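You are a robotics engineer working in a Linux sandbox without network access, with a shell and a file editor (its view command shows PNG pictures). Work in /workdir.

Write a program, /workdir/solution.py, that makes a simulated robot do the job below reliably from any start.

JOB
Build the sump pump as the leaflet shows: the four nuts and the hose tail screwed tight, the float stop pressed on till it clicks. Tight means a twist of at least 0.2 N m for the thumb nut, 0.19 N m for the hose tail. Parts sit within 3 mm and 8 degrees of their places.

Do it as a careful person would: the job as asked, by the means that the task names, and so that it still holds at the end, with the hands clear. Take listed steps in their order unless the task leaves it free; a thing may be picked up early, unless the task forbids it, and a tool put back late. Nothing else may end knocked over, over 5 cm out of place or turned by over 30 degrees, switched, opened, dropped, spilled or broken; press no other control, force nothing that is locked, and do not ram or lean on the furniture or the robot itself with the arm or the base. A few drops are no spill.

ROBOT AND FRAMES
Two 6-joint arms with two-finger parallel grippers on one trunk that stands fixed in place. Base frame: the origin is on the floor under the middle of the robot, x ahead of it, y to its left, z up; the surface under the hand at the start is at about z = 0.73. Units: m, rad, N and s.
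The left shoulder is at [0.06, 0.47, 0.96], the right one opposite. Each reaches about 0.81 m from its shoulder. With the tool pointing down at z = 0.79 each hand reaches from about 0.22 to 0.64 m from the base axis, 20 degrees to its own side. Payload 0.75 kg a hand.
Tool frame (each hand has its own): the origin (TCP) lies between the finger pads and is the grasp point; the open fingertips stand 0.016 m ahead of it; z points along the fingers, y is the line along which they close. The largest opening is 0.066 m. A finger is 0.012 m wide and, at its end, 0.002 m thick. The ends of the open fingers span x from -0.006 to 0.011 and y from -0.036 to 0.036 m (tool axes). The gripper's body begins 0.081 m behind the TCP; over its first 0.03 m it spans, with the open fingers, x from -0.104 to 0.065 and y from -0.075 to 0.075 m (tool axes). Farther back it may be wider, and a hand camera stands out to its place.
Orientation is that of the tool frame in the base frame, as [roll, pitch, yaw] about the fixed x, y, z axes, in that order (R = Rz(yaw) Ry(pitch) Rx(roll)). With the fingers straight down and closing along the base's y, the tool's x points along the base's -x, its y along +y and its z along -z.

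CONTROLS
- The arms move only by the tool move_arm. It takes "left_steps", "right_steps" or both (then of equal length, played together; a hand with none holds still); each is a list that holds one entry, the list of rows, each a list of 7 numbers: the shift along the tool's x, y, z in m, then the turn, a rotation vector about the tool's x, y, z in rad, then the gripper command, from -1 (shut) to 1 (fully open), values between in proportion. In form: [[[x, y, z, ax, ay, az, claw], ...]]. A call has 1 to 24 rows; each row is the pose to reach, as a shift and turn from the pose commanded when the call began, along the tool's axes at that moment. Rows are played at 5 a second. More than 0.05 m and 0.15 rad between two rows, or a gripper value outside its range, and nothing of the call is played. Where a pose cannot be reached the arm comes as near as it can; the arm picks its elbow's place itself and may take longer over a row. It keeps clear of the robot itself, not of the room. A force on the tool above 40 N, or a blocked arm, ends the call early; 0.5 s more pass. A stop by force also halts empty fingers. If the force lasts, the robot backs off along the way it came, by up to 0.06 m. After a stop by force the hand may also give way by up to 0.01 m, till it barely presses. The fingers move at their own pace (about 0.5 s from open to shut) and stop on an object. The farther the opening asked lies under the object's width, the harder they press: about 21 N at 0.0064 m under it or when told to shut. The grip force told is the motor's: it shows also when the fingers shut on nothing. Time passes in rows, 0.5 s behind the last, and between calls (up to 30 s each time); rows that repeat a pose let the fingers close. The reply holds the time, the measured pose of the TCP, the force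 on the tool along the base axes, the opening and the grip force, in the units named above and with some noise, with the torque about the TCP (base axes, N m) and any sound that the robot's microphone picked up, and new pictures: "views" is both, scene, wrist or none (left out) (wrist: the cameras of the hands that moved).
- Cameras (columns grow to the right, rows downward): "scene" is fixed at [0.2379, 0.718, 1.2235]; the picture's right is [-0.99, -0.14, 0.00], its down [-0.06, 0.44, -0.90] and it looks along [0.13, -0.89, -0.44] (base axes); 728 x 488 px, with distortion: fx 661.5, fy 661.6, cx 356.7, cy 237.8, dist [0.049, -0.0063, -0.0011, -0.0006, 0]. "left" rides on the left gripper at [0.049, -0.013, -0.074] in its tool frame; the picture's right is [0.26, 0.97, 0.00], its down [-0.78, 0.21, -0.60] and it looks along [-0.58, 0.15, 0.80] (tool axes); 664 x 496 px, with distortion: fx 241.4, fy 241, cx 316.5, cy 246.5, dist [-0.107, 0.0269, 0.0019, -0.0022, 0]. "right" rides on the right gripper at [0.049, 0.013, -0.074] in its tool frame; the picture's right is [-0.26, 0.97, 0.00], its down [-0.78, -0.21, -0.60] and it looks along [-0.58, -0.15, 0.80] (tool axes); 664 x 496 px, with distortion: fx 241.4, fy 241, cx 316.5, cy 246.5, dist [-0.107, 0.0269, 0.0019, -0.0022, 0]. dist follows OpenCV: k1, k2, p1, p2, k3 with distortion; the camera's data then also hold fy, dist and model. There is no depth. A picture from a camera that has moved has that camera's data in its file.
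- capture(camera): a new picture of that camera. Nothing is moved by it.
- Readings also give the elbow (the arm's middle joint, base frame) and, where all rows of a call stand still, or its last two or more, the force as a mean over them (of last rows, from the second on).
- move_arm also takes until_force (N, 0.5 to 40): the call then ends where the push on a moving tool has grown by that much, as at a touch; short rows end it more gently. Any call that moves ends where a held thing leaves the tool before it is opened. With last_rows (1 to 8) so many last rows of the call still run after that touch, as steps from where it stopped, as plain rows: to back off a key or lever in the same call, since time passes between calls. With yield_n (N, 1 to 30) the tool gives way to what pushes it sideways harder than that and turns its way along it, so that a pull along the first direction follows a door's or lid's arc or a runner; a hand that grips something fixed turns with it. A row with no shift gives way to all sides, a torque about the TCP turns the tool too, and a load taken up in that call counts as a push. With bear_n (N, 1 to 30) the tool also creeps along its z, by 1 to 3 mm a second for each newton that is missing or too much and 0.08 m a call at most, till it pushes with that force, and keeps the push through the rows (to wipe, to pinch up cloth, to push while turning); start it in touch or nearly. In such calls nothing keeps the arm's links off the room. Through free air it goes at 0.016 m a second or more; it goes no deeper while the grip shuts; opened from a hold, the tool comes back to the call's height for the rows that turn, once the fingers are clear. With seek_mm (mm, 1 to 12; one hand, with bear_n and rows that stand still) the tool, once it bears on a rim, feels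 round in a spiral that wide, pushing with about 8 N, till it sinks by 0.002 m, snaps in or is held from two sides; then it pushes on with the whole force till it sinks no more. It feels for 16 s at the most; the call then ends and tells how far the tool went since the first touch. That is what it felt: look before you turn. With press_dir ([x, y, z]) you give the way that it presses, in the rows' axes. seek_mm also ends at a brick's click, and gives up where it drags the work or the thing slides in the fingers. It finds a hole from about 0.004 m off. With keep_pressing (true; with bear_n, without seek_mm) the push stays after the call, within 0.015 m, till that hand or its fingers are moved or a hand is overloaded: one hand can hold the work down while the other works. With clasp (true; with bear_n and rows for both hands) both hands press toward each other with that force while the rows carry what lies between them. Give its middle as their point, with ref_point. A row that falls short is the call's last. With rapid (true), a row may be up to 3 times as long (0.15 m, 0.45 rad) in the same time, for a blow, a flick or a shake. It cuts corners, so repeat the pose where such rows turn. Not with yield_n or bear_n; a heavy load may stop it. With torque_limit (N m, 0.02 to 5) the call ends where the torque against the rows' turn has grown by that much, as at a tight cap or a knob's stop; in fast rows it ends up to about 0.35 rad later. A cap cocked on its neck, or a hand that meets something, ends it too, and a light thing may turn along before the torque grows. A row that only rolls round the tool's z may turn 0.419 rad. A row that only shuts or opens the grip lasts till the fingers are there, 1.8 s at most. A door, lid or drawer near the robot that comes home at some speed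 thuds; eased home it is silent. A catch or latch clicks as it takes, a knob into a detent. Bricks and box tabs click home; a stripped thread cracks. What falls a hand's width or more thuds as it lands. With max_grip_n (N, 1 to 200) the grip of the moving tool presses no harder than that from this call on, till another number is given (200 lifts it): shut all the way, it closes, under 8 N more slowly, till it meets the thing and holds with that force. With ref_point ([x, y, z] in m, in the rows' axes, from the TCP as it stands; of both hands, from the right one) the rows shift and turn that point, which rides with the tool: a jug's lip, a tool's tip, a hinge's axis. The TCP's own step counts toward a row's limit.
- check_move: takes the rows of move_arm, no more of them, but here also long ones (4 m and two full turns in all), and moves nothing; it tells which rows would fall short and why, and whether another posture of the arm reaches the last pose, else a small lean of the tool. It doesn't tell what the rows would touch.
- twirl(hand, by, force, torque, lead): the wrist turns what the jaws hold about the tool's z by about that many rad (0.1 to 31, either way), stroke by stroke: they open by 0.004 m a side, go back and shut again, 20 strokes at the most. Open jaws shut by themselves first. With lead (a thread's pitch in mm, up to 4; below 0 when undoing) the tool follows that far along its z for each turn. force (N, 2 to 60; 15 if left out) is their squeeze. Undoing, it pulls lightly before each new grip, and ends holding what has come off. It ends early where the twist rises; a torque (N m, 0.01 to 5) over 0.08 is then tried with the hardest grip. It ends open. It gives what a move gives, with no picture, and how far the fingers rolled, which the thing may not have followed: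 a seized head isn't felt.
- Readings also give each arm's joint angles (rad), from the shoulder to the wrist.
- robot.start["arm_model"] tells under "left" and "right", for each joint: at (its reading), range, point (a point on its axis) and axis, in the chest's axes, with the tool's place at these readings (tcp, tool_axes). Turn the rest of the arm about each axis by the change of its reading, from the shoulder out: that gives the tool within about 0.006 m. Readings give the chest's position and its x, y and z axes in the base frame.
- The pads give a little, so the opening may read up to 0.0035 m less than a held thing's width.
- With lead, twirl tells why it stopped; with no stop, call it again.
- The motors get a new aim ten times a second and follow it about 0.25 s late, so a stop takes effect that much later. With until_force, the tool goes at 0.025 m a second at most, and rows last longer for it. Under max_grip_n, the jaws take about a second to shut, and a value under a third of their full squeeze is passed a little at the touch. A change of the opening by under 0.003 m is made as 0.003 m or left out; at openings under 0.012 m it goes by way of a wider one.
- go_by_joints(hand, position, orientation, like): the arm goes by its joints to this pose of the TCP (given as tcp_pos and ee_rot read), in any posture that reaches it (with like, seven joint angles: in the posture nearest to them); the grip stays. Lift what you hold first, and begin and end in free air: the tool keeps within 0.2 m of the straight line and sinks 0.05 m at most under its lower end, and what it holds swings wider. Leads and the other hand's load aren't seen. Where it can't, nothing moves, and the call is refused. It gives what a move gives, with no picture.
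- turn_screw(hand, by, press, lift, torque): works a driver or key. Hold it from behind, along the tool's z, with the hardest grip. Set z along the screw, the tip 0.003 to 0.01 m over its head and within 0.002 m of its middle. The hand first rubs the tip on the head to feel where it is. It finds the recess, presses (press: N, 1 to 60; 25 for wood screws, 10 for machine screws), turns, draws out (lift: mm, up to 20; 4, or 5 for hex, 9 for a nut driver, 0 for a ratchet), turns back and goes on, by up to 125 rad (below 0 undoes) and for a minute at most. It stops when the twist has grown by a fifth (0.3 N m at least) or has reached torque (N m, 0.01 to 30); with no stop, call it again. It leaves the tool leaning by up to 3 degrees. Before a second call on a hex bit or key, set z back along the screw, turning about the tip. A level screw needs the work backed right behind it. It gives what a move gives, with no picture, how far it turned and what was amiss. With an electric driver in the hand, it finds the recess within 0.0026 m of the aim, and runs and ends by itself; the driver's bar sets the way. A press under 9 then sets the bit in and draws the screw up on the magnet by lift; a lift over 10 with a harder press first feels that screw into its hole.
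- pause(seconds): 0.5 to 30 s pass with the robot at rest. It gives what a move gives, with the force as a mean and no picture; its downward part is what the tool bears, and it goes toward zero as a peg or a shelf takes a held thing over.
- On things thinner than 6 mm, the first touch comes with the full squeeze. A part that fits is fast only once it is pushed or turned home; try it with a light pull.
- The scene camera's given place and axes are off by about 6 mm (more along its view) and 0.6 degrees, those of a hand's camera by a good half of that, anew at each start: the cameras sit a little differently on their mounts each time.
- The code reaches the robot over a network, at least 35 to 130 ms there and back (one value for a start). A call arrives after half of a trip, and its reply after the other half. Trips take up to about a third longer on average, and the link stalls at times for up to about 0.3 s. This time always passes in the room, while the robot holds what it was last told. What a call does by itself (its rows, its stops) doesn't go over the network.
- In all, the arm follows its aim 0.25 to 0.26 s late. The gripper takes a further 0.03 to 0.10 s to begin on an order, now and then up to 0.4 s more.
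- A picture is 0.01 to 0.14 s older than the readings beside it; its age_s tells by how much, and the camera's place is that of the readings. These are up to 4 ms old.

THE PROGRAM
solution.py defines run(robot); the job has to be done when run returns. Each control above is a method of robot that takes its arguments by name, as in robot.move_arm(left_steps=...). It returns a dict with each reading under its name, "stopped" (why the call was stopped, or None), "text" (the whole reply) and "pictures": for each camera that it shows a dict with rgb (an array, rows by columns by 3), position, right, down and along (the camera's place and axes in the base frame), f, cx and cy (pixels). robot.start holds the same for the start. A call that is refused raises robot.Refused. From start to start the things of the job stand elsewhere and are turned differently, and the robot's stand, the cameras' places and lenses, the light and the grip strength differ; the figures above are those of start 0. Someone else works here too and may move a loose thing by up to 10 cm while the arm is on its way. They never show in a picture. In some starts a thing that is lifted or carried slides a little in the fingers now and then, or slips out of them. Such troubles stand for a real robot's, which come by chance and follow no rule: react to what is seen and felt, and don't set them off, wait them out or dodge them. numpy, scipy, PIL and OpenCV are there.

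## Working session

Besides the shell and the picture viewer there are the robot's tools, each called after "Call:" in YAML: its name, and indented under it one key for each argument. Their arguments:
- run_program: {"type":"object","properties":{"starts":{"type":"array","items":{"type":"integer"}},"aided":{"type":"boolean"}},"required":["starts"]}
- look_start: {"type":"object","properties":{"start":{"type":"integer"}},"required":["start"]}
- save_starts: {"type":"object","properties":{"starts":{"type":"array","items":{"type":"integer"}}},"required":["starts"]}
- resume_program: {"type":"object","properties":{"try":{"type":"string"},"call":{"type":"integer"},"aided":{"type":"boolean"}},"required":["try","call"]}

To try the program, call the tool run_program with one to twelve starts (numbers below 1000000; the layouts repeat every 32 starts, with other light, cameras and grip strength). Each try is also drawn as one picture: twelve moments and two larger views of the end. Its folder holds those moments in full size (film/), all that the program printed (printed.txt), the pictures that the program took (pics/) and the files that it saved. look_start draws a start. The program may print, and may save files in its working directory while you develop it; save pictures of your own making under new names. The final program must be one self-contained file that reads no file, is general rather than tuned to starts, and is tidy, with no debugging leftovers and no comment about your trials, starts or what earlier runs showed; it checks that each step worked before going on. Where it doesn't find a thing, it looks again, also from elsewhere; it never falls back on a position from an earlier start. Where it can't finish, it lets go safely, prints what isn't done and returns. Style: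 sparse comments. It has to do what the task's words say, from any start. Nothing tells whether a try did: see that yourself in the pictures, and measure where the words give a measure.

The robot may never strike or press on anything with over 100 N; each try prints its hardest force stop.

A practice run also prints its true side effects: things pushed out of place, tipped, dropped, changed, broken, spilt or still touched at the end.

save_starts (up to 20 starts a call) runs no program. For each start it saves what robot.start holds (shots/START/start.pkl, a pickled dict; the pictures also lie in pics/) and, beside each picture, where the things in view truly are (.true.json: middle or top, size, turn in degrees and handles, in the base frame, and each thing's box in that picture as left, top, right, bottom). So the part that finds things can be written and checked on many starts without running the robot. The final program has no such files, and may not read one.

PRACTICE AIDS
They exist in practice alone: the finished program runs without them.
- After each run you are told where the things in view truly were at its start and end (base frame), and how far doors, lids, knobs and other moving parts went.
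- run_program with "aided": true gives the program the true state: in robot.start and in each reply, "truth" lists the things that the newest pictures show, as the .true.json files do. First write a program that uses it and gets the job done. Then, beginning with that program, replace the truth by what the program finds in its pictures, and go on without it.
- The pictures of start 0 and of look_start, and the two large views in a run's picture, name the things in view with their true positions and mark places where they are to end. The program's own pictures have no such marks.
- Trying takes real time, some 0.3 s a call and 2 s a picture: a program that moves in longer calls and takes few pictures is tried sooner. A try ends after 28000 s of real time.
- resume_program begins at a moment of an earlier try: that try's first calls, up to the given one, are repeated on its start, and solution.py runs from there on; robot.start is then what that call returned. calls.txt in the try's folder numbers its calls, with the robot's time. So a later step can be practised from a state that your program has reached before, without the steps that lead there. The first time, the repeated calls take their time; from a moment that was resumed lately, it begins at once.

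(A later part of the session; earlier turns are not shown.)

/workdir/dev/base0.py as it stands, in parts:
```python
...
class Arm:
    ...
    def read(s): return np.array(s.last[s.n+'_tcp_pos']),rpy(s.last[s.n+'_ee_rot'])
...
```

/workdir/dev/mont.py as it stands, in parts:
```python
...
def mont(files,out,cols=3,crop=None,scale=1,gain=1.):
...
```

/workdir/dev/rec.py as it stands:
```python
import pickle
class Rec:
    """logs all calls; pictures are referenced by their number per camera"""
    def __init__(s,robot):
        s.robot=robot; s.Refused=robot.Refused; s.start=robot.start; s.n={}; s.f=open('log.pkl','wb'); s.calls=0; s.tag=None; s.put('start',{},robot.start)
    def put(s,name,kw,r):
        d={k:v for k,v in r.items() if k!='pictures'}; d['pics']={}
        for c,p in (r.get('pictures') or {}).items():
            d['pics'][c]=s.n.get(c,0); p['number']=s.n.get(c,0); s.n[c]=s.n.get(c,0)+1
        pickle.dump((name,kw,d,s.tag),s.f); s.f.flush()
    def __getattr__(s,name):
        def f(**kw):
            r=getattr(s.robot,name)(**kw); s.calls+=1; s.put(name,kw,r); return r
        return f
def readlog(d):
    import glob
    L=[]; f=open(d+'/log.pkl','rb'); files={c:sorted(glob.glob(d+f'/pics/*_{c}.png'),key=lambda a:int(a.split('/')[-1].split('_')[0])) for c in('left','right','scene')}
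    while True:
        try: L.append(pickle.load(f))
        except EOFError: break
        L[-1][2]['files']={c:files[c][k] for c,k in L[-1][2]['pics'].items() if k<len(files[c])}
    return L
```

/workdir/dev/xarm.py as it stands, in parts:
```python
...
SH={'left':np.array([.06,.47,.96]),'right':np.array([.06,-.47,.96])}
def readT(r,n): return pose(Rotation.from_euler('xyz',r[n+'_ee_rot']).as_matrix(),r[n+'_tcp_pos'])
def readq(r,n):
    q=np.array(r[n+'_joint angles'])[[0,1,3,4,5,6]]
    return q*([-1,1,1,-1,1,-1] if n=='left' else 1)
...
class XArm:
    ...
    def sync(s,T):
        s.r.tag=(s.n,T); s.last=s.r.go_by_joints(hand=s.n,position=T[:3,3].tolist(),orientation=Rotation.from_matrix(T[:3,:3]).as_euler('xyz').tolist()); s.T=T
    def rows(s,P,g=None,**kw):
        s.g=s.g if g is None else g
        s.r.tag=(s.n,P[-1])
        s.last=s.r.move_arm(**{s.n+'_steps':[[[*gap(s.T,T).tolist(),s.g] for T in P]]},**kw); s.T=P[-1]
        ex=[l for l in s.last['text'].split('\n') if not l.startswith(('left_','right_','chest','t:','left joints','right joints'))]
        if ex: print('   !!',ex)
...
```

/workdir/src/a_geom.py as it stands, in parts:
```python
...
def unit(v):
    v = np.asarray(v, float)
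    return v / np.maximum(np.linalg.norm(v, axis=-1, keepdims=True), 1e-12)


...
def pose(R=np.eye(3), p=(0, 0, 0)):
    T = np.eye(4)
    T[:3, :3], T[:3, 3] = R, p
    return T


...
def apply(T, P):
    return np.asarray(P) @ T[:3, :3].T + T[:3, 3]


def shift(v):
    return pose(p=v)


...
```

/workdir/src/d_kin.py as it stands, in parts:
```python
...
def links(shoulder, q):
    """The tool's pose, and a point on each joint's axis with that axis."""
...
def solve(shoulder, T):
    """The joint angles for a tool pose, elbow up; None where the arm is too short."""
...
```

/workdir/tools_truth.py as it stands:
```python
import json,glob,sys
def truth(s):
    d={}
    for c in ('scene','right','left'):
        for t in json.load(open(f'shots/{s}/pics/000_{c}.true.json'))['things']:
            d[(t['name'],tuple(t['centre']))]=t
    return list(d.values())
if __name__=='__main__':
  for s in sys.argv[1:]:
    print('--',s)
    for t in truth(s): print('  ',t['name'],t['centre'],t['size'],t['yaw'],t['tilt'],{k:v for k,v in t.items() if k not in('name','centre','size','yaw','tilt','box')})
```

View /workdir/pics/a.png

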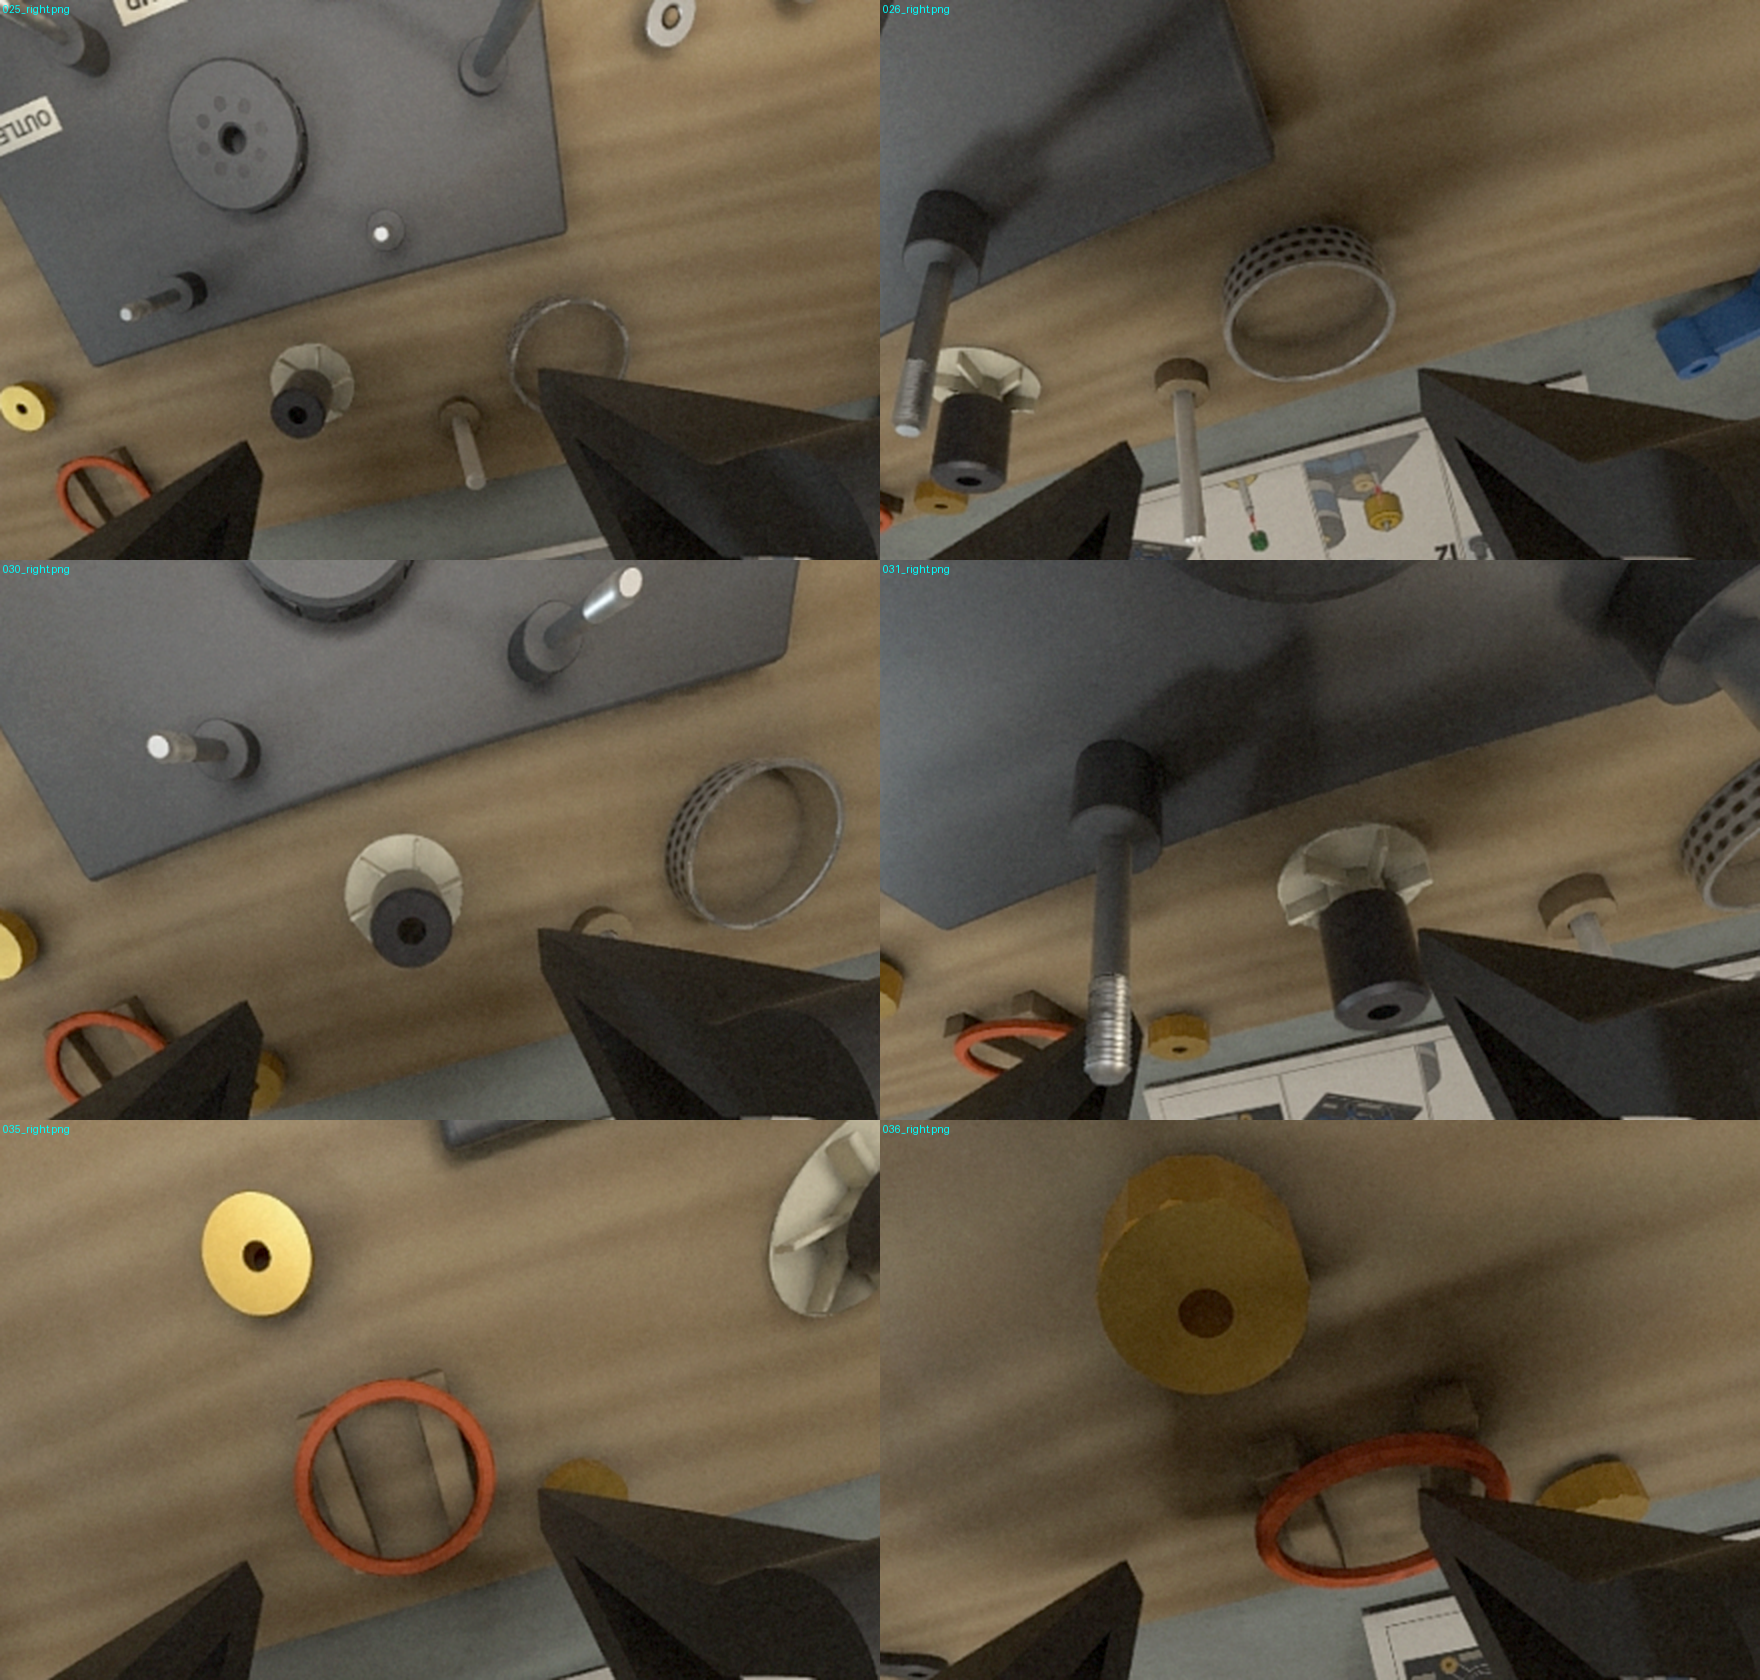

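View /workdir/pics/b.png

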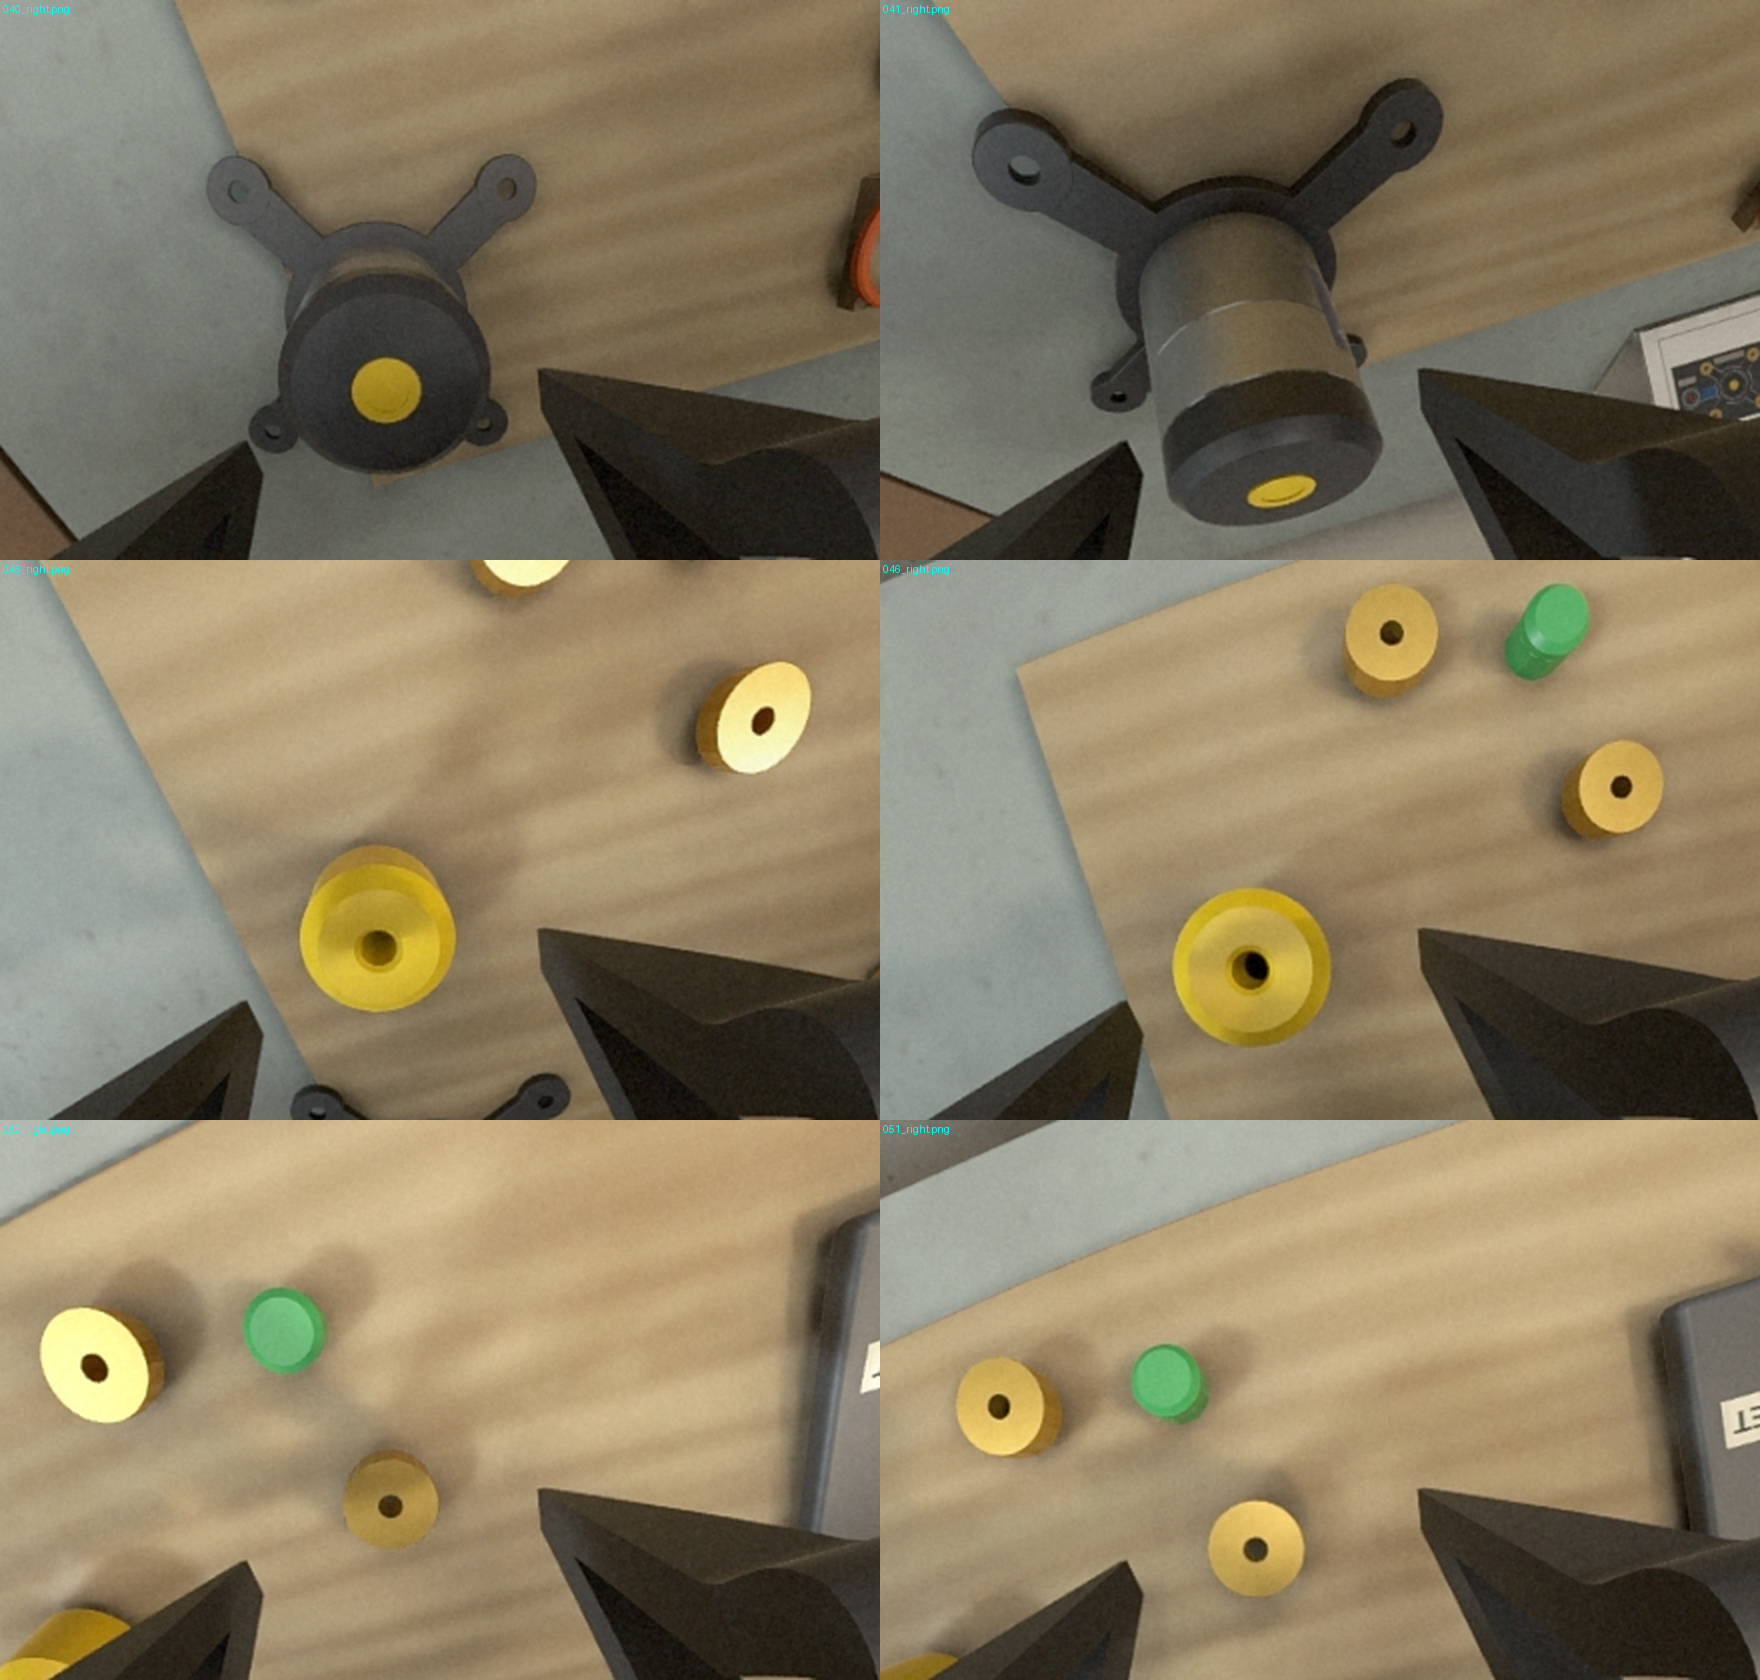

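View /workdir/pics/c.png

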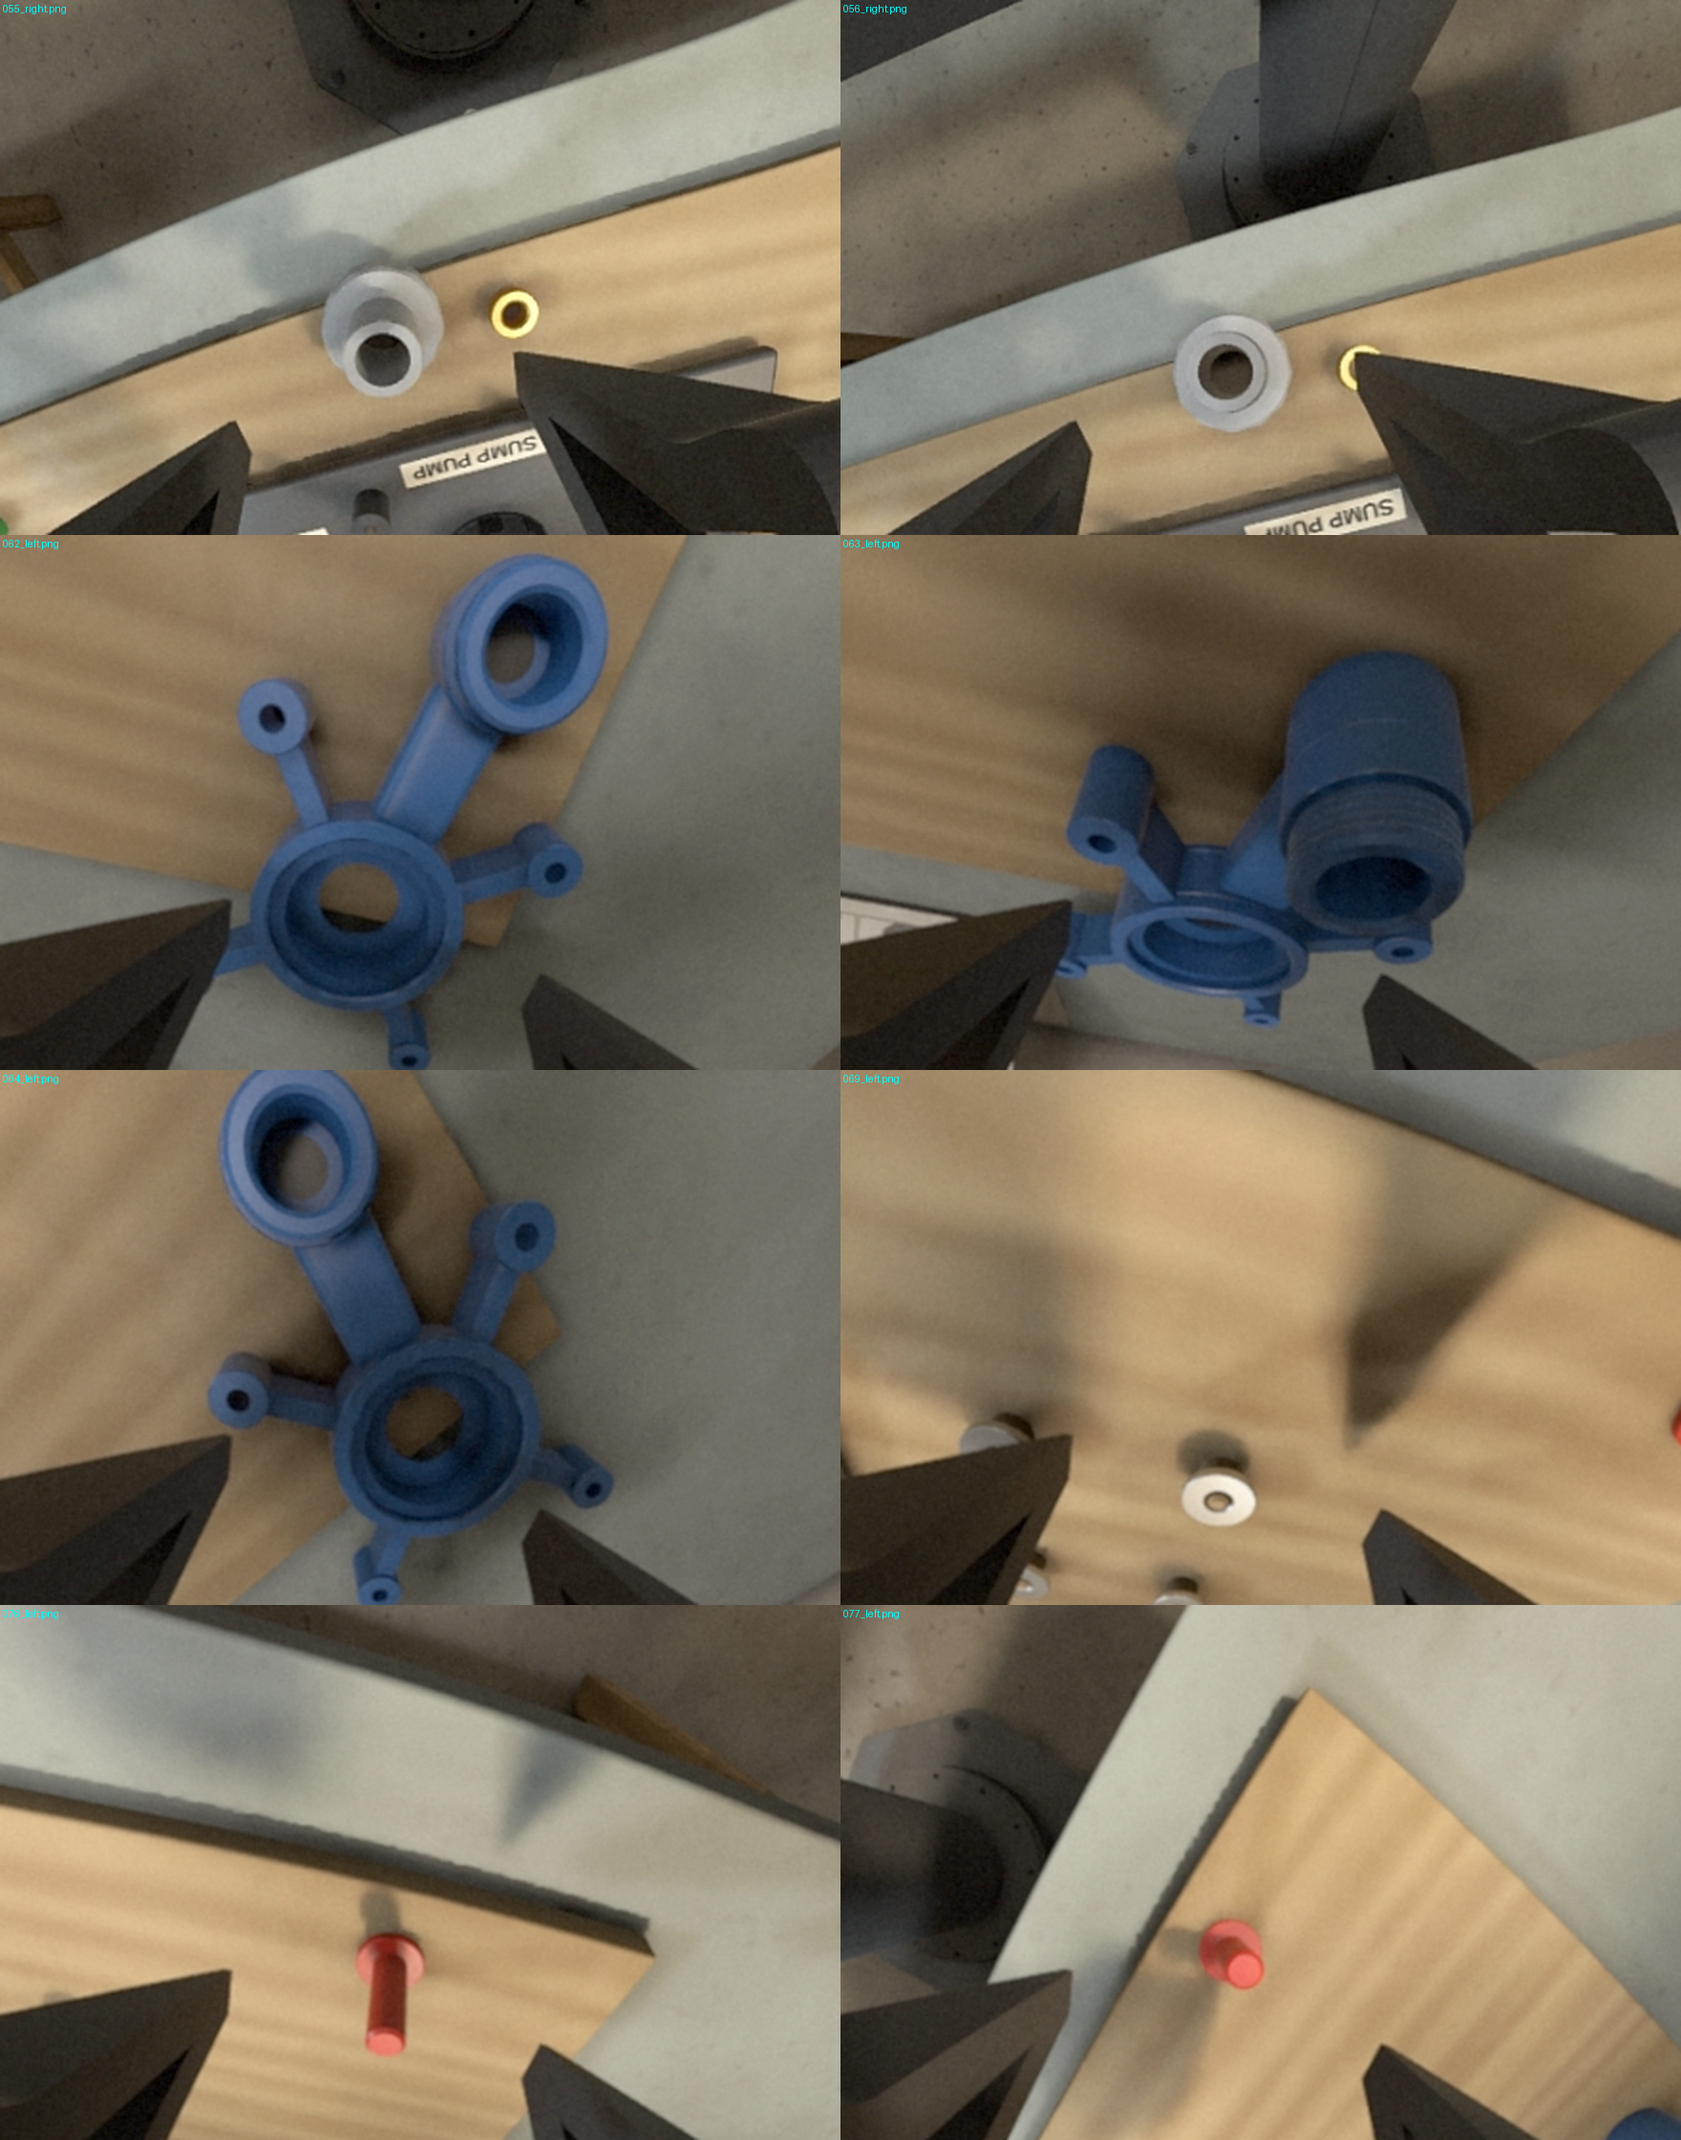

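```bash
cd /workdir; ls pics; python3 -c "
import sys; sys.path.insert(0,'dev')
from mont import *
P='runs/007_start0/pics/'
mont([P+f for f in ['019_right.png','020_right.png','021_right.png']],'pics/a.png',3,scale=0.8,gain=1.3)
"
```

```text
a.png
b.png
c.png
l.png
l_left.png
l_right.png
m0.png
m1.png
m2.png
m3.png
m4.png
m5.png
m6.png
m7.png
m8.png
```

View /workdir/pics/a.png

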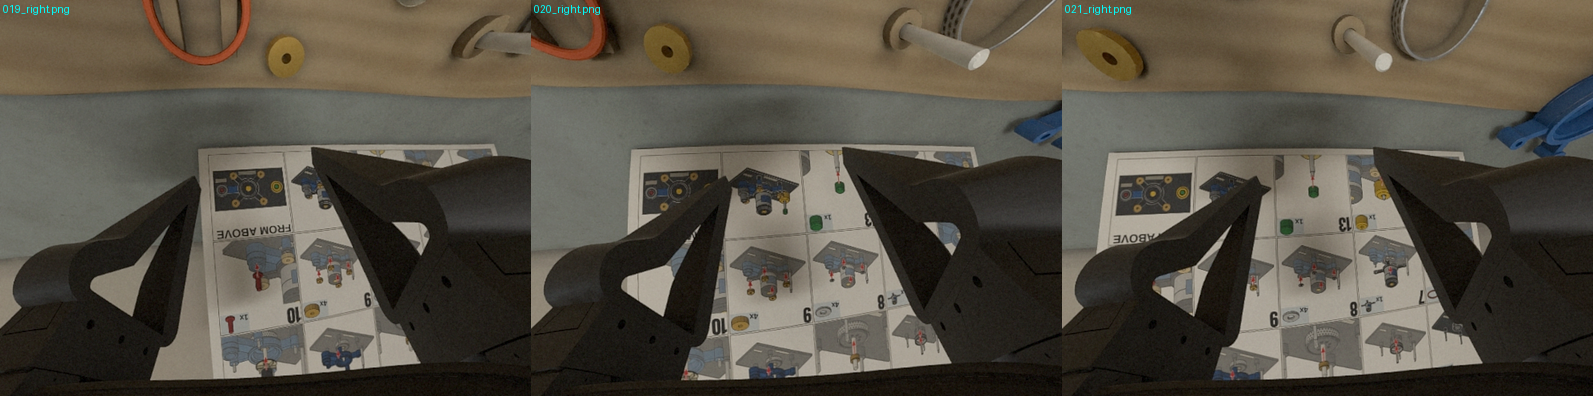

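```bash
cd /workdir; export OMP_NUM_THREADS=1 OPENBLAS_NUM_THREADS=1; cat > /tmp/r.py <<'E'
exec(open('/workdir/dev/xarm.py').read())
sys.path.insert(0,'/workdir')
from tools_truth import truth
for s in range(36):
    f=[t for t in truth(s) if t['name']=='pump foot'][0]
    T=pose(rot(Z*f['yaw']*DEG),[*f['centre'][:2],.752])@shift([.005,0,0])
    P=apply(T,np.array([[47,47,0],[47,-47,0],[-47,47,0],[-47,-47,0],[86,0,0],[0,0,0],[-98,0,0]])*MM)
    d={n:np.hypot(*(P-SH[n])[:,:2].T) for n in SH}
    m=np.minimum(d['left'],d['right'])
    print(s,T[:2,3].round(3).tolist(),f['yaw'],'R',(d['right']*1e3).astype(int),'best',(m*1e3).astype(int),'over',max(0,int(m[:5].max()*1e3)-595))
E
python3 /tmp/r.py
```

```text
0 [0.427, -0.162] -89.0 R [490 413 545 476 430 479 546] best [490 413 545 476 430 479 546] over 0
1 [0.402, -0.037] -90.0 R [548 485 617 563 487 551 631] best [548 485 602 546 487 551 533] over 7
2 [0.455, -0.082] -90.0 R [558 487 620 557 497 553 626] best [558 487 620 557 497 553 601] over 25
3 [0.404, -0.199] -1.0 R [504 449 436 371 507 437 367] best [504 449 436 371 507 437 367] over 0
4 [0.453, 0.02] -90.0 R [624 562 694 638 563 628 707] best [624 562 596 531 563 597 527] over 29
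5 [0.453, -0.18] -90.0 R [502 422 554 482 442 488 552] best [502 422 554 482 442 488 552] over 0
6 [0.45, -0.052] -91.0 R [572 505 638 578 510 571 647] best [572 505 638 578 510 571 577] over 43
7 [0.403, -0.13] -90.0 R [487 416 549 487 426 482 556] best [487 416 549 487 426 482 556] over 0
8 [0.356, -0.008] -175.0 R [482 560 543 614 500 548 613] best [482 499 543 545 500 548 612] over 0
9 [0.453, -0.13] -90.0 R [528 453 585 519 467 519 588] best [528 453 585 519 467 519 588] over 0
10 [0.454, -0.067] -86.0 R [571 497 630 563 510 563 633] best [571 497 630 563 510 563 585] over 35
11 [0.359, -0.021] 70.0 R [576 596 483 507 622 539 444] best [508 586 483 507 525 539 444] over 0
12 [0.494, 0.001] -91.0 R [639 574 706 647 578 640 716] best [639 574 640 572 578 638 572] over 45
13 [0.507, -0.155] 82.0 R [548 613 480 552 608 546 484] best [548 613 480 552 608 546 484] over 18
14 [0.481, -0.104] -87.0 R [570 492 624 553 509 558 623] best [570 492 624 553 509 558 623] over 29
15 [0.453, -0.08] -90.0 R [557 487 620 557 496 553 626] best [557 487 620 557 496 553 598] over 25
16 [0.407, 0.002] 64.0 R [626 642 533 551 671 586 490] best [519 605 533 551 548 582 490] over 10
17 [0.413, -0.108] 80.0 R [521 570 440 497 578 505 428] best [521 570 440 497 578 505 428] over 0
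18 [0.403, -0.08] -90.0 R [519 453 585 527 458 519 596] best [519 453 585 527 458 519 567] over 0
19 [0.391, -0.102] 97.0 R [495 561 428 504 555 495 437] best [495 561 428 504 555 495 437] over 0
20 [0.438, 0.007] 154.0 R [553 646 575 665 596 608 636] best [553 535 575 623 520 597 636] over 28
21 [0.449, -0.093] -91.0 R [545 475 608 545 484 541 614] best [545 475 608 545 484 541 607] over 13
22 [0.404, -0.074] -90.0 R [524 458 590 533 463 524 601] best [524 458 590 533 463 524 563] over 0
23 [0.465, -0.101] 10.0 R [612 566 537 483 622 547 467] best [612 566 537 483 622 547 467] over 27
24 [0.491, 0.03] -91.0 R [657 593 726 669 596 660 738] best [657 593 619 549 596 615 551] over 62
25 [0.453, -0.13] -90.0 R [528 453 585 519 467 519 588] best [528 453 585 519 467 519 588] over 0
26 [0.434, 0.008] -93.0 R [598 541 672 621 538 606 689] best [598 541 594 527 538 594 525] over 3
27 [0.381, 0.036] -175.0 R [533 611 593 664 550 598 663] best [533 475 593 528 500 540 597] over 0
28 [0.381, -0.141] 123.0 R [428 517 405 498 486 459 448] best [428 517 405 498 486 459 448] over 0
29 [0.403, -0.095] -90.0 R [509 441 574 515 448 508 584] best [509 441 574 515 448 508 579] over 0
30 [0.399, -0.122] -91.0 R [488 419 552 492 427 485 561] best [488 419 552 492 427 485 561] over 0
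31 [0.493, -0.092] -89.0 R [584 508 641 573 523 574 642] best [584 508 641 573 523 574 633] over 46
32 [0.427, -0.162] -89.0 R [490 413 545 476 430 479 546] best [490 413 545 476 430 479 546] over 0
33 [0.402, -0.037] -90.0 R [548 485 617 563 487 551 631] best [548 485 602 546 487 551 533] over 7
34 [0.455, -0.082] -90.0 R [558 487 620 557 497 553 626] best [558 487 620 557 497 553 601] over 25
35 [0.404, -0.199] -1.0 R [504 449 436 371 507 437 367] best [504 449 436 371 507 437 367] over 0
```

```bash
cd /workdir; export OMP_NUM_THREADS=1 OPENBLAS_NUM_THREADS=1; cat > dev/sagfit.py <<'E'
exec(open('/workdir/dev/xarm.py').read())
def feats(sh,q):
    T,p,a=links(sh,q)
    g=lambda c,j: np.r_[np.cross(a[:j+1],c-p[:j+1])@[0,0,-1.],np.zeros(5-j)]
    R0=rot(Z*q[0]); up=R0@rot(Y*q[1])
    return np.array([g(p[1]+up[:,2],1),g(p[1]+up[:,0],1),g(p[2]+unit(p[3]-p[2]),2)-g(p[2],2),g(p[3]+T[:3,2],5)-g(p[3],5),g(p[3]+T[:3,0],5)-g(p[3],5)]).T
for run in sorted(glob.glob('runs/008*')):
    L=readlog(run)
    for n in SH:
        D=[]
        for k in range(2,len(L)):
            name,kw,d,tag=L[k]
            if tag[0]!=n or name!='move_arm': continue
            q=readq(d,n); qc=solve(SH[n],tag[1]); mv=q-readq(L[k-1][2],n)
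            D.append((q,qc,mv,feats(SH[n],q)))
        print(run,n)
        for j,cols in enumerate([[],[0,1,2,3],[2,3],[3,4],[3,4],[4]]):
            E=[d for d in D if abs(d[2][j])>.004]
            A=np.array([np.r_[np.sign(d[2][j]),d[3][j,cols],1] for d in E]); b=np.array([d[0][j]-d[1][j] for d in E])*1e3
            x=np.linalg.lstsq(A,b,rcond=None)[0]
            print('   j',j,len(E),x,'rms',(A@x-b).std().round(2))
E
python3 dev/sagfit.py
```

```text
runs/008_start1 left
   j 0 26 [-3.04 -0.19] rms 3.69
   j 1 40 [-14.42  19.41 -24.12 -58.98   2.95  81.81] rms 5.96
   j 2 48 [-10.33  14.37  -3.74  -1.1 ] rms 6.64
   j 3 30 [-2.04  4.36 -2.21  0.56] rms 3.2
   j 4 47 [-1.39  5.   -4.16 -1.43] rms 4.25
   j 5 32 [-5.14  5.91  0.53] rms 3.73
runs/008_start1 right
   j 0 32 [-2.7   0.18] rms 1.73
   j 1 36 [-11.7   34.85  46.2   33.35   4.01 -67.73] rms 5.32
   j 2 49 [ -4.89  32.36   5.57 -21.83] rms 6.78
   j 3 22 [-2.37  6.74 -0.45  0.08] rms 2.43
   j 4 47 [-1.75  2.82 -2.68 -0.24] rms 3.73
   j 5 37 [-5.82 -7.31  0.1 ] rms 2.81
runs/008_start22 left
   j 0 25 [-3.08 -0.19] rms 1.85
   j 1 34 [ -12.52   92.06  118.95   11.15    2.32 -139.31] rms 2.98
   j 2 42 [ -7.69  36.95  -2.29 -22.46] rms 6.6
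   j 3 26 [-0.97 14.82  1.37  0.33] rms 2.87
   j 4 44 [-0.26 20.5  -0.53 -5.34] rms 5.25
   j 5 32 [-4.36 -1.81  0.25] rms 2.86
runs/008_start22 right
   j 0 31 [-4.24  0.91] rms 2.44
   j 1 36 [-11.75   0.1  -23.56  -1.31  -9.81  43.  ] rms 5.29
   j 2 42 [ -9.54 -32.75   0.67  37.27] rms 6.08
   j 3 27 [-1.8  21.33 -2.26 -1.97] rms 4.43
   j 4 44 [-2.05  1.84 -1.76  1.42] rms 4.79
   j 5 36 [-5.52 10.97 -0.54] rms 5.61
runs/008_start26 left
   j 0 25 [-4.71  0.01] rms 2.42
   j 1 39 [-10.54 -12.13 -34.86  66.85  18.85 -10.37] rms 6.91
   j 2 55 [-8.28 -1.67  6.87  6.04] rms 7.64
   j 3 25 [-2.05  5.02 -3.25 -0.2 ] rms 2.65
   j 4 48 [-0.9  -3.46 -5.18  1.59] rms 4.25
   j 5 40 [-3.88  0.94  1.85] rms 3.52
runs/008_start26 right
   j 0 25 [-1.69  0.12] rms 2.9
   j 1 36 [-15.74  58.53  51.83 -12.1  -18.34 -35.92] rms 5.53
   j 2 47 [ -9.92  51.32  38.71 -48.3 ] rms 9.61
   j 3 25 [-2.36  4.72 -2.41 -0.37] rms 3.64
   j 4 43 [ -2.46 -12.86   1.39   4.35] rms 4.83
   j 5 34 [-5.34 -3.21 -0.23] rms 5.31
runs/008_start6 left
   j 0 27 [-3.59  0.08] rms 2.85
   j 1 36 [-15.63  15.49  -3.07  63.22  20.21 -51.91] rms 4.4
   j 2 45 [-9.35  9.62 -6.96  5.41] rms 7.35
   j 3 25 [-1.61 11.12  0.26  0.53] rms 2.62
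   j 4 45 [-2.93  4.34 -1.57 -1.24] rms 3.52
   j 5 34 [-4.72 -0.05  0.87] rms 3.01
runs/008_start6 right
   j 0 29 [-3.47 -0.46] rms 2.26
   j 1 32 [ -9.15  11.57  19.23 -10.02 -20.93  12.84] rms 5.93
   j 2 46 [ -5.21 -25.85   3.3   31.95] rms 6.39
   j 3 28 [-1.75 12.22 -5.68 -1.89] rms 3.66
   j 4 47 [-0.43 -5.19  0.12  3.47] rms 4.49
   j 5 36 [-6.79  4.89  1.54] rms 4.54
```

```bash
cd /workdir; cat > solution.py <<'E'
exec(open('/workdir/dev/xarm.py').read())
def run(robot):
    robot=Rec(robot); rng=np.random.default_rng(1)
    a=XArm(robot,'right'); F=open('o.txt','w')
    L=XArm(robot,'left'); L.sync(pose(DOWN,[.3,.4,1.0]))
    def show(tag):
        l=a.last; q=solve(a.sh,readT(l,a.n)); qr=readq(l,a.n)
        print(tag,l['t'],'cmd',((solve(a.sh,a.T)-q0)*1e3).round(1),'q',((q-q0)*1e3).round(1),'qr',((qr-q0)*1e3).round(1),l['right_wrist_force'],l['right_moment'],file=F)
    def to(*dqs): a.rows([links(a.sh,q0+np.array(d)*1e-3)[0] for d in dqs])
    T=pose(rot(Z*.7)@DOWN,[.42,-.15,.93]); q0=solve(a.sh,T)
    a.sync(T); show('sync')
    for s in (.5,.5,1,3,10): a.last=robot.pause(seconds=s); show('pause')
    one=np.ones(6); x=0
    for d in [4]*12+[-4]*20+[2]*24:
        x+=d; to(one*x); show('stair')
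    for s in (.5,1,3): a.last=robot.pause(seconds=s); show('pause')
    for d in [60,-60,30,-30,100,-100]:
        x+=d; to(one*x); show('step'); a.last=robot.pause(seconds=.5); show(' pause')
    amp=np.array([8,25,25,8,8,12.])
    for x in (0,3,6,9,6,3,0,-10):
        to(*[one*x+amp*s*(-1)**i for i,s in enumerate(np.linspace(2.,0,12))]); show('dither1')
    for x in (0,3,6,9,6,3,0,-10):
        to(*[one*x+amp*s*(-1)**(i//2) for i,s in enumerate(np.linspace(1.5,0,20))]); show('dither2')
E
```

```text
(no output)
```

Call:
run_program:
  starts: [0]
  aided: true

```text
start 0: the program crashed; ended at 71 s after 67 calls; force stops 0; side effects: none; picture: runs/009_start0/film.png
truly, at the start (base frame, m): pump foot middle [0.427, -0.157, 0.794], turned -89.0 degrees; inlet screen middle [0.55, -0.043, 0.75], turned -95.0 degrees; ceramic shaft middle [0.571, -0.1, 0.779], turned -89.0 degrees; thrust bush middle [0.319, -0.136, 0.746], turned 70.0 degrees; pump casing middle [0.581, 0.185, 0.764], turned 168.0 degrees; impeller middle [0.536, -0.171, 0.764], turned 13.0 degrees; casing seal middle [0.569, -0.31, 0.754], turned -89.0 degrees; pump motor middle [0.543, -0.533, 0.781], turned 164.0 degrees; stud washer middle [0.425, 0.01, 0.751], turned -89.0 degrees; stud washer middle [0.425, 0.062, 0.751], turned -89.0 degrees; stud washer middle [0.37, 0.01, 0.751], turned -89.0 degrees; stud washer middle [0.37, 0.062, 0.751], turned -89.0 degrees; check valve middle [0.316, 0.163, 0.759], turned 38.0 degrees; switch float middle [0.415, -0.515, 0.76], turned -21.0 degrees; thumb nut middle [0.336, -0.453, 0.749], turned -96.0 degrees; thumb nut middle [0.392, -0.398, 0.749], turned 144.0 degrees
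truly, at the end (base frame, m): pump foot middle [0.427, -0.157, 0.794], turned -89.0 degrees; inlet screen middle [0.55, -0.043, 0.75], turned -95.0 degrees; ceramic shaft middle [0.571, -0.1, 0.779], turned -89.0 degrees; thrust bush middle [0.319, -0.136, 0.746], turned 70.0 degrees; pump casing middle [0.581, 0.185, 0.764], turned 168.0 degrees; impeller middle [0.536, -0.171, 0.764], turned 13.0 degrees; casing seal middle [0.569, -0.31, 0.754], turned -89.0 degrees; pump motor middle [0.543, -0.533, 0.781], turned 164.0 degrees; stud washer middle [0.425, 0.01, 0.751], turned -89.0 degrees; stud washer middle [0.425, 0.062, 0.751], turned -89.0 degrees; stud washer middle [0.37, 0.01, 0.751], turned -89.0 degrees; stud washer middle [0.37, 0.062, 0.751], turned -89.0 degrees; check valve middle [0.316, 0.163, 0.759], turned 38.0 degrees; thumb nut middle [0.336, -0.453, 0.749], turned -96.0 degrees; thumb nut middle [0.392, -0.398, 0.749], turned 144.0 degrees; thumb nut middle [0.504, -0.325, 0.749], turned 25.0 degrees
Traceback (most recent call last):
  File "solution.py", line 18, in run
    x+=d; to(one*x); show('step'); a.last=robot.pause(seconds=.5); show(' pause')
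          ~~^^^^^^^
  File "solution.py", line 9, in to
    def to(*dqs): a.rows([links(a.sh,q0+np.array(d)*1e-3)[0] for d in dqs])
                  ~~~~~~^^^^^^^^^^^^^^^^^^^^^^^^^^^^^^^^^^^^^^^^^^^^^^^^^^^
  File "<string>", line 16, in rows
  File "/workdir/dev/rec.py", line 13, in f
    r=getattr(s.robot,name)(**kw); s.calls+=1; s.put(name,kw,r); return r
Refused: row 1 steps farther than a row can; nothing moved
```

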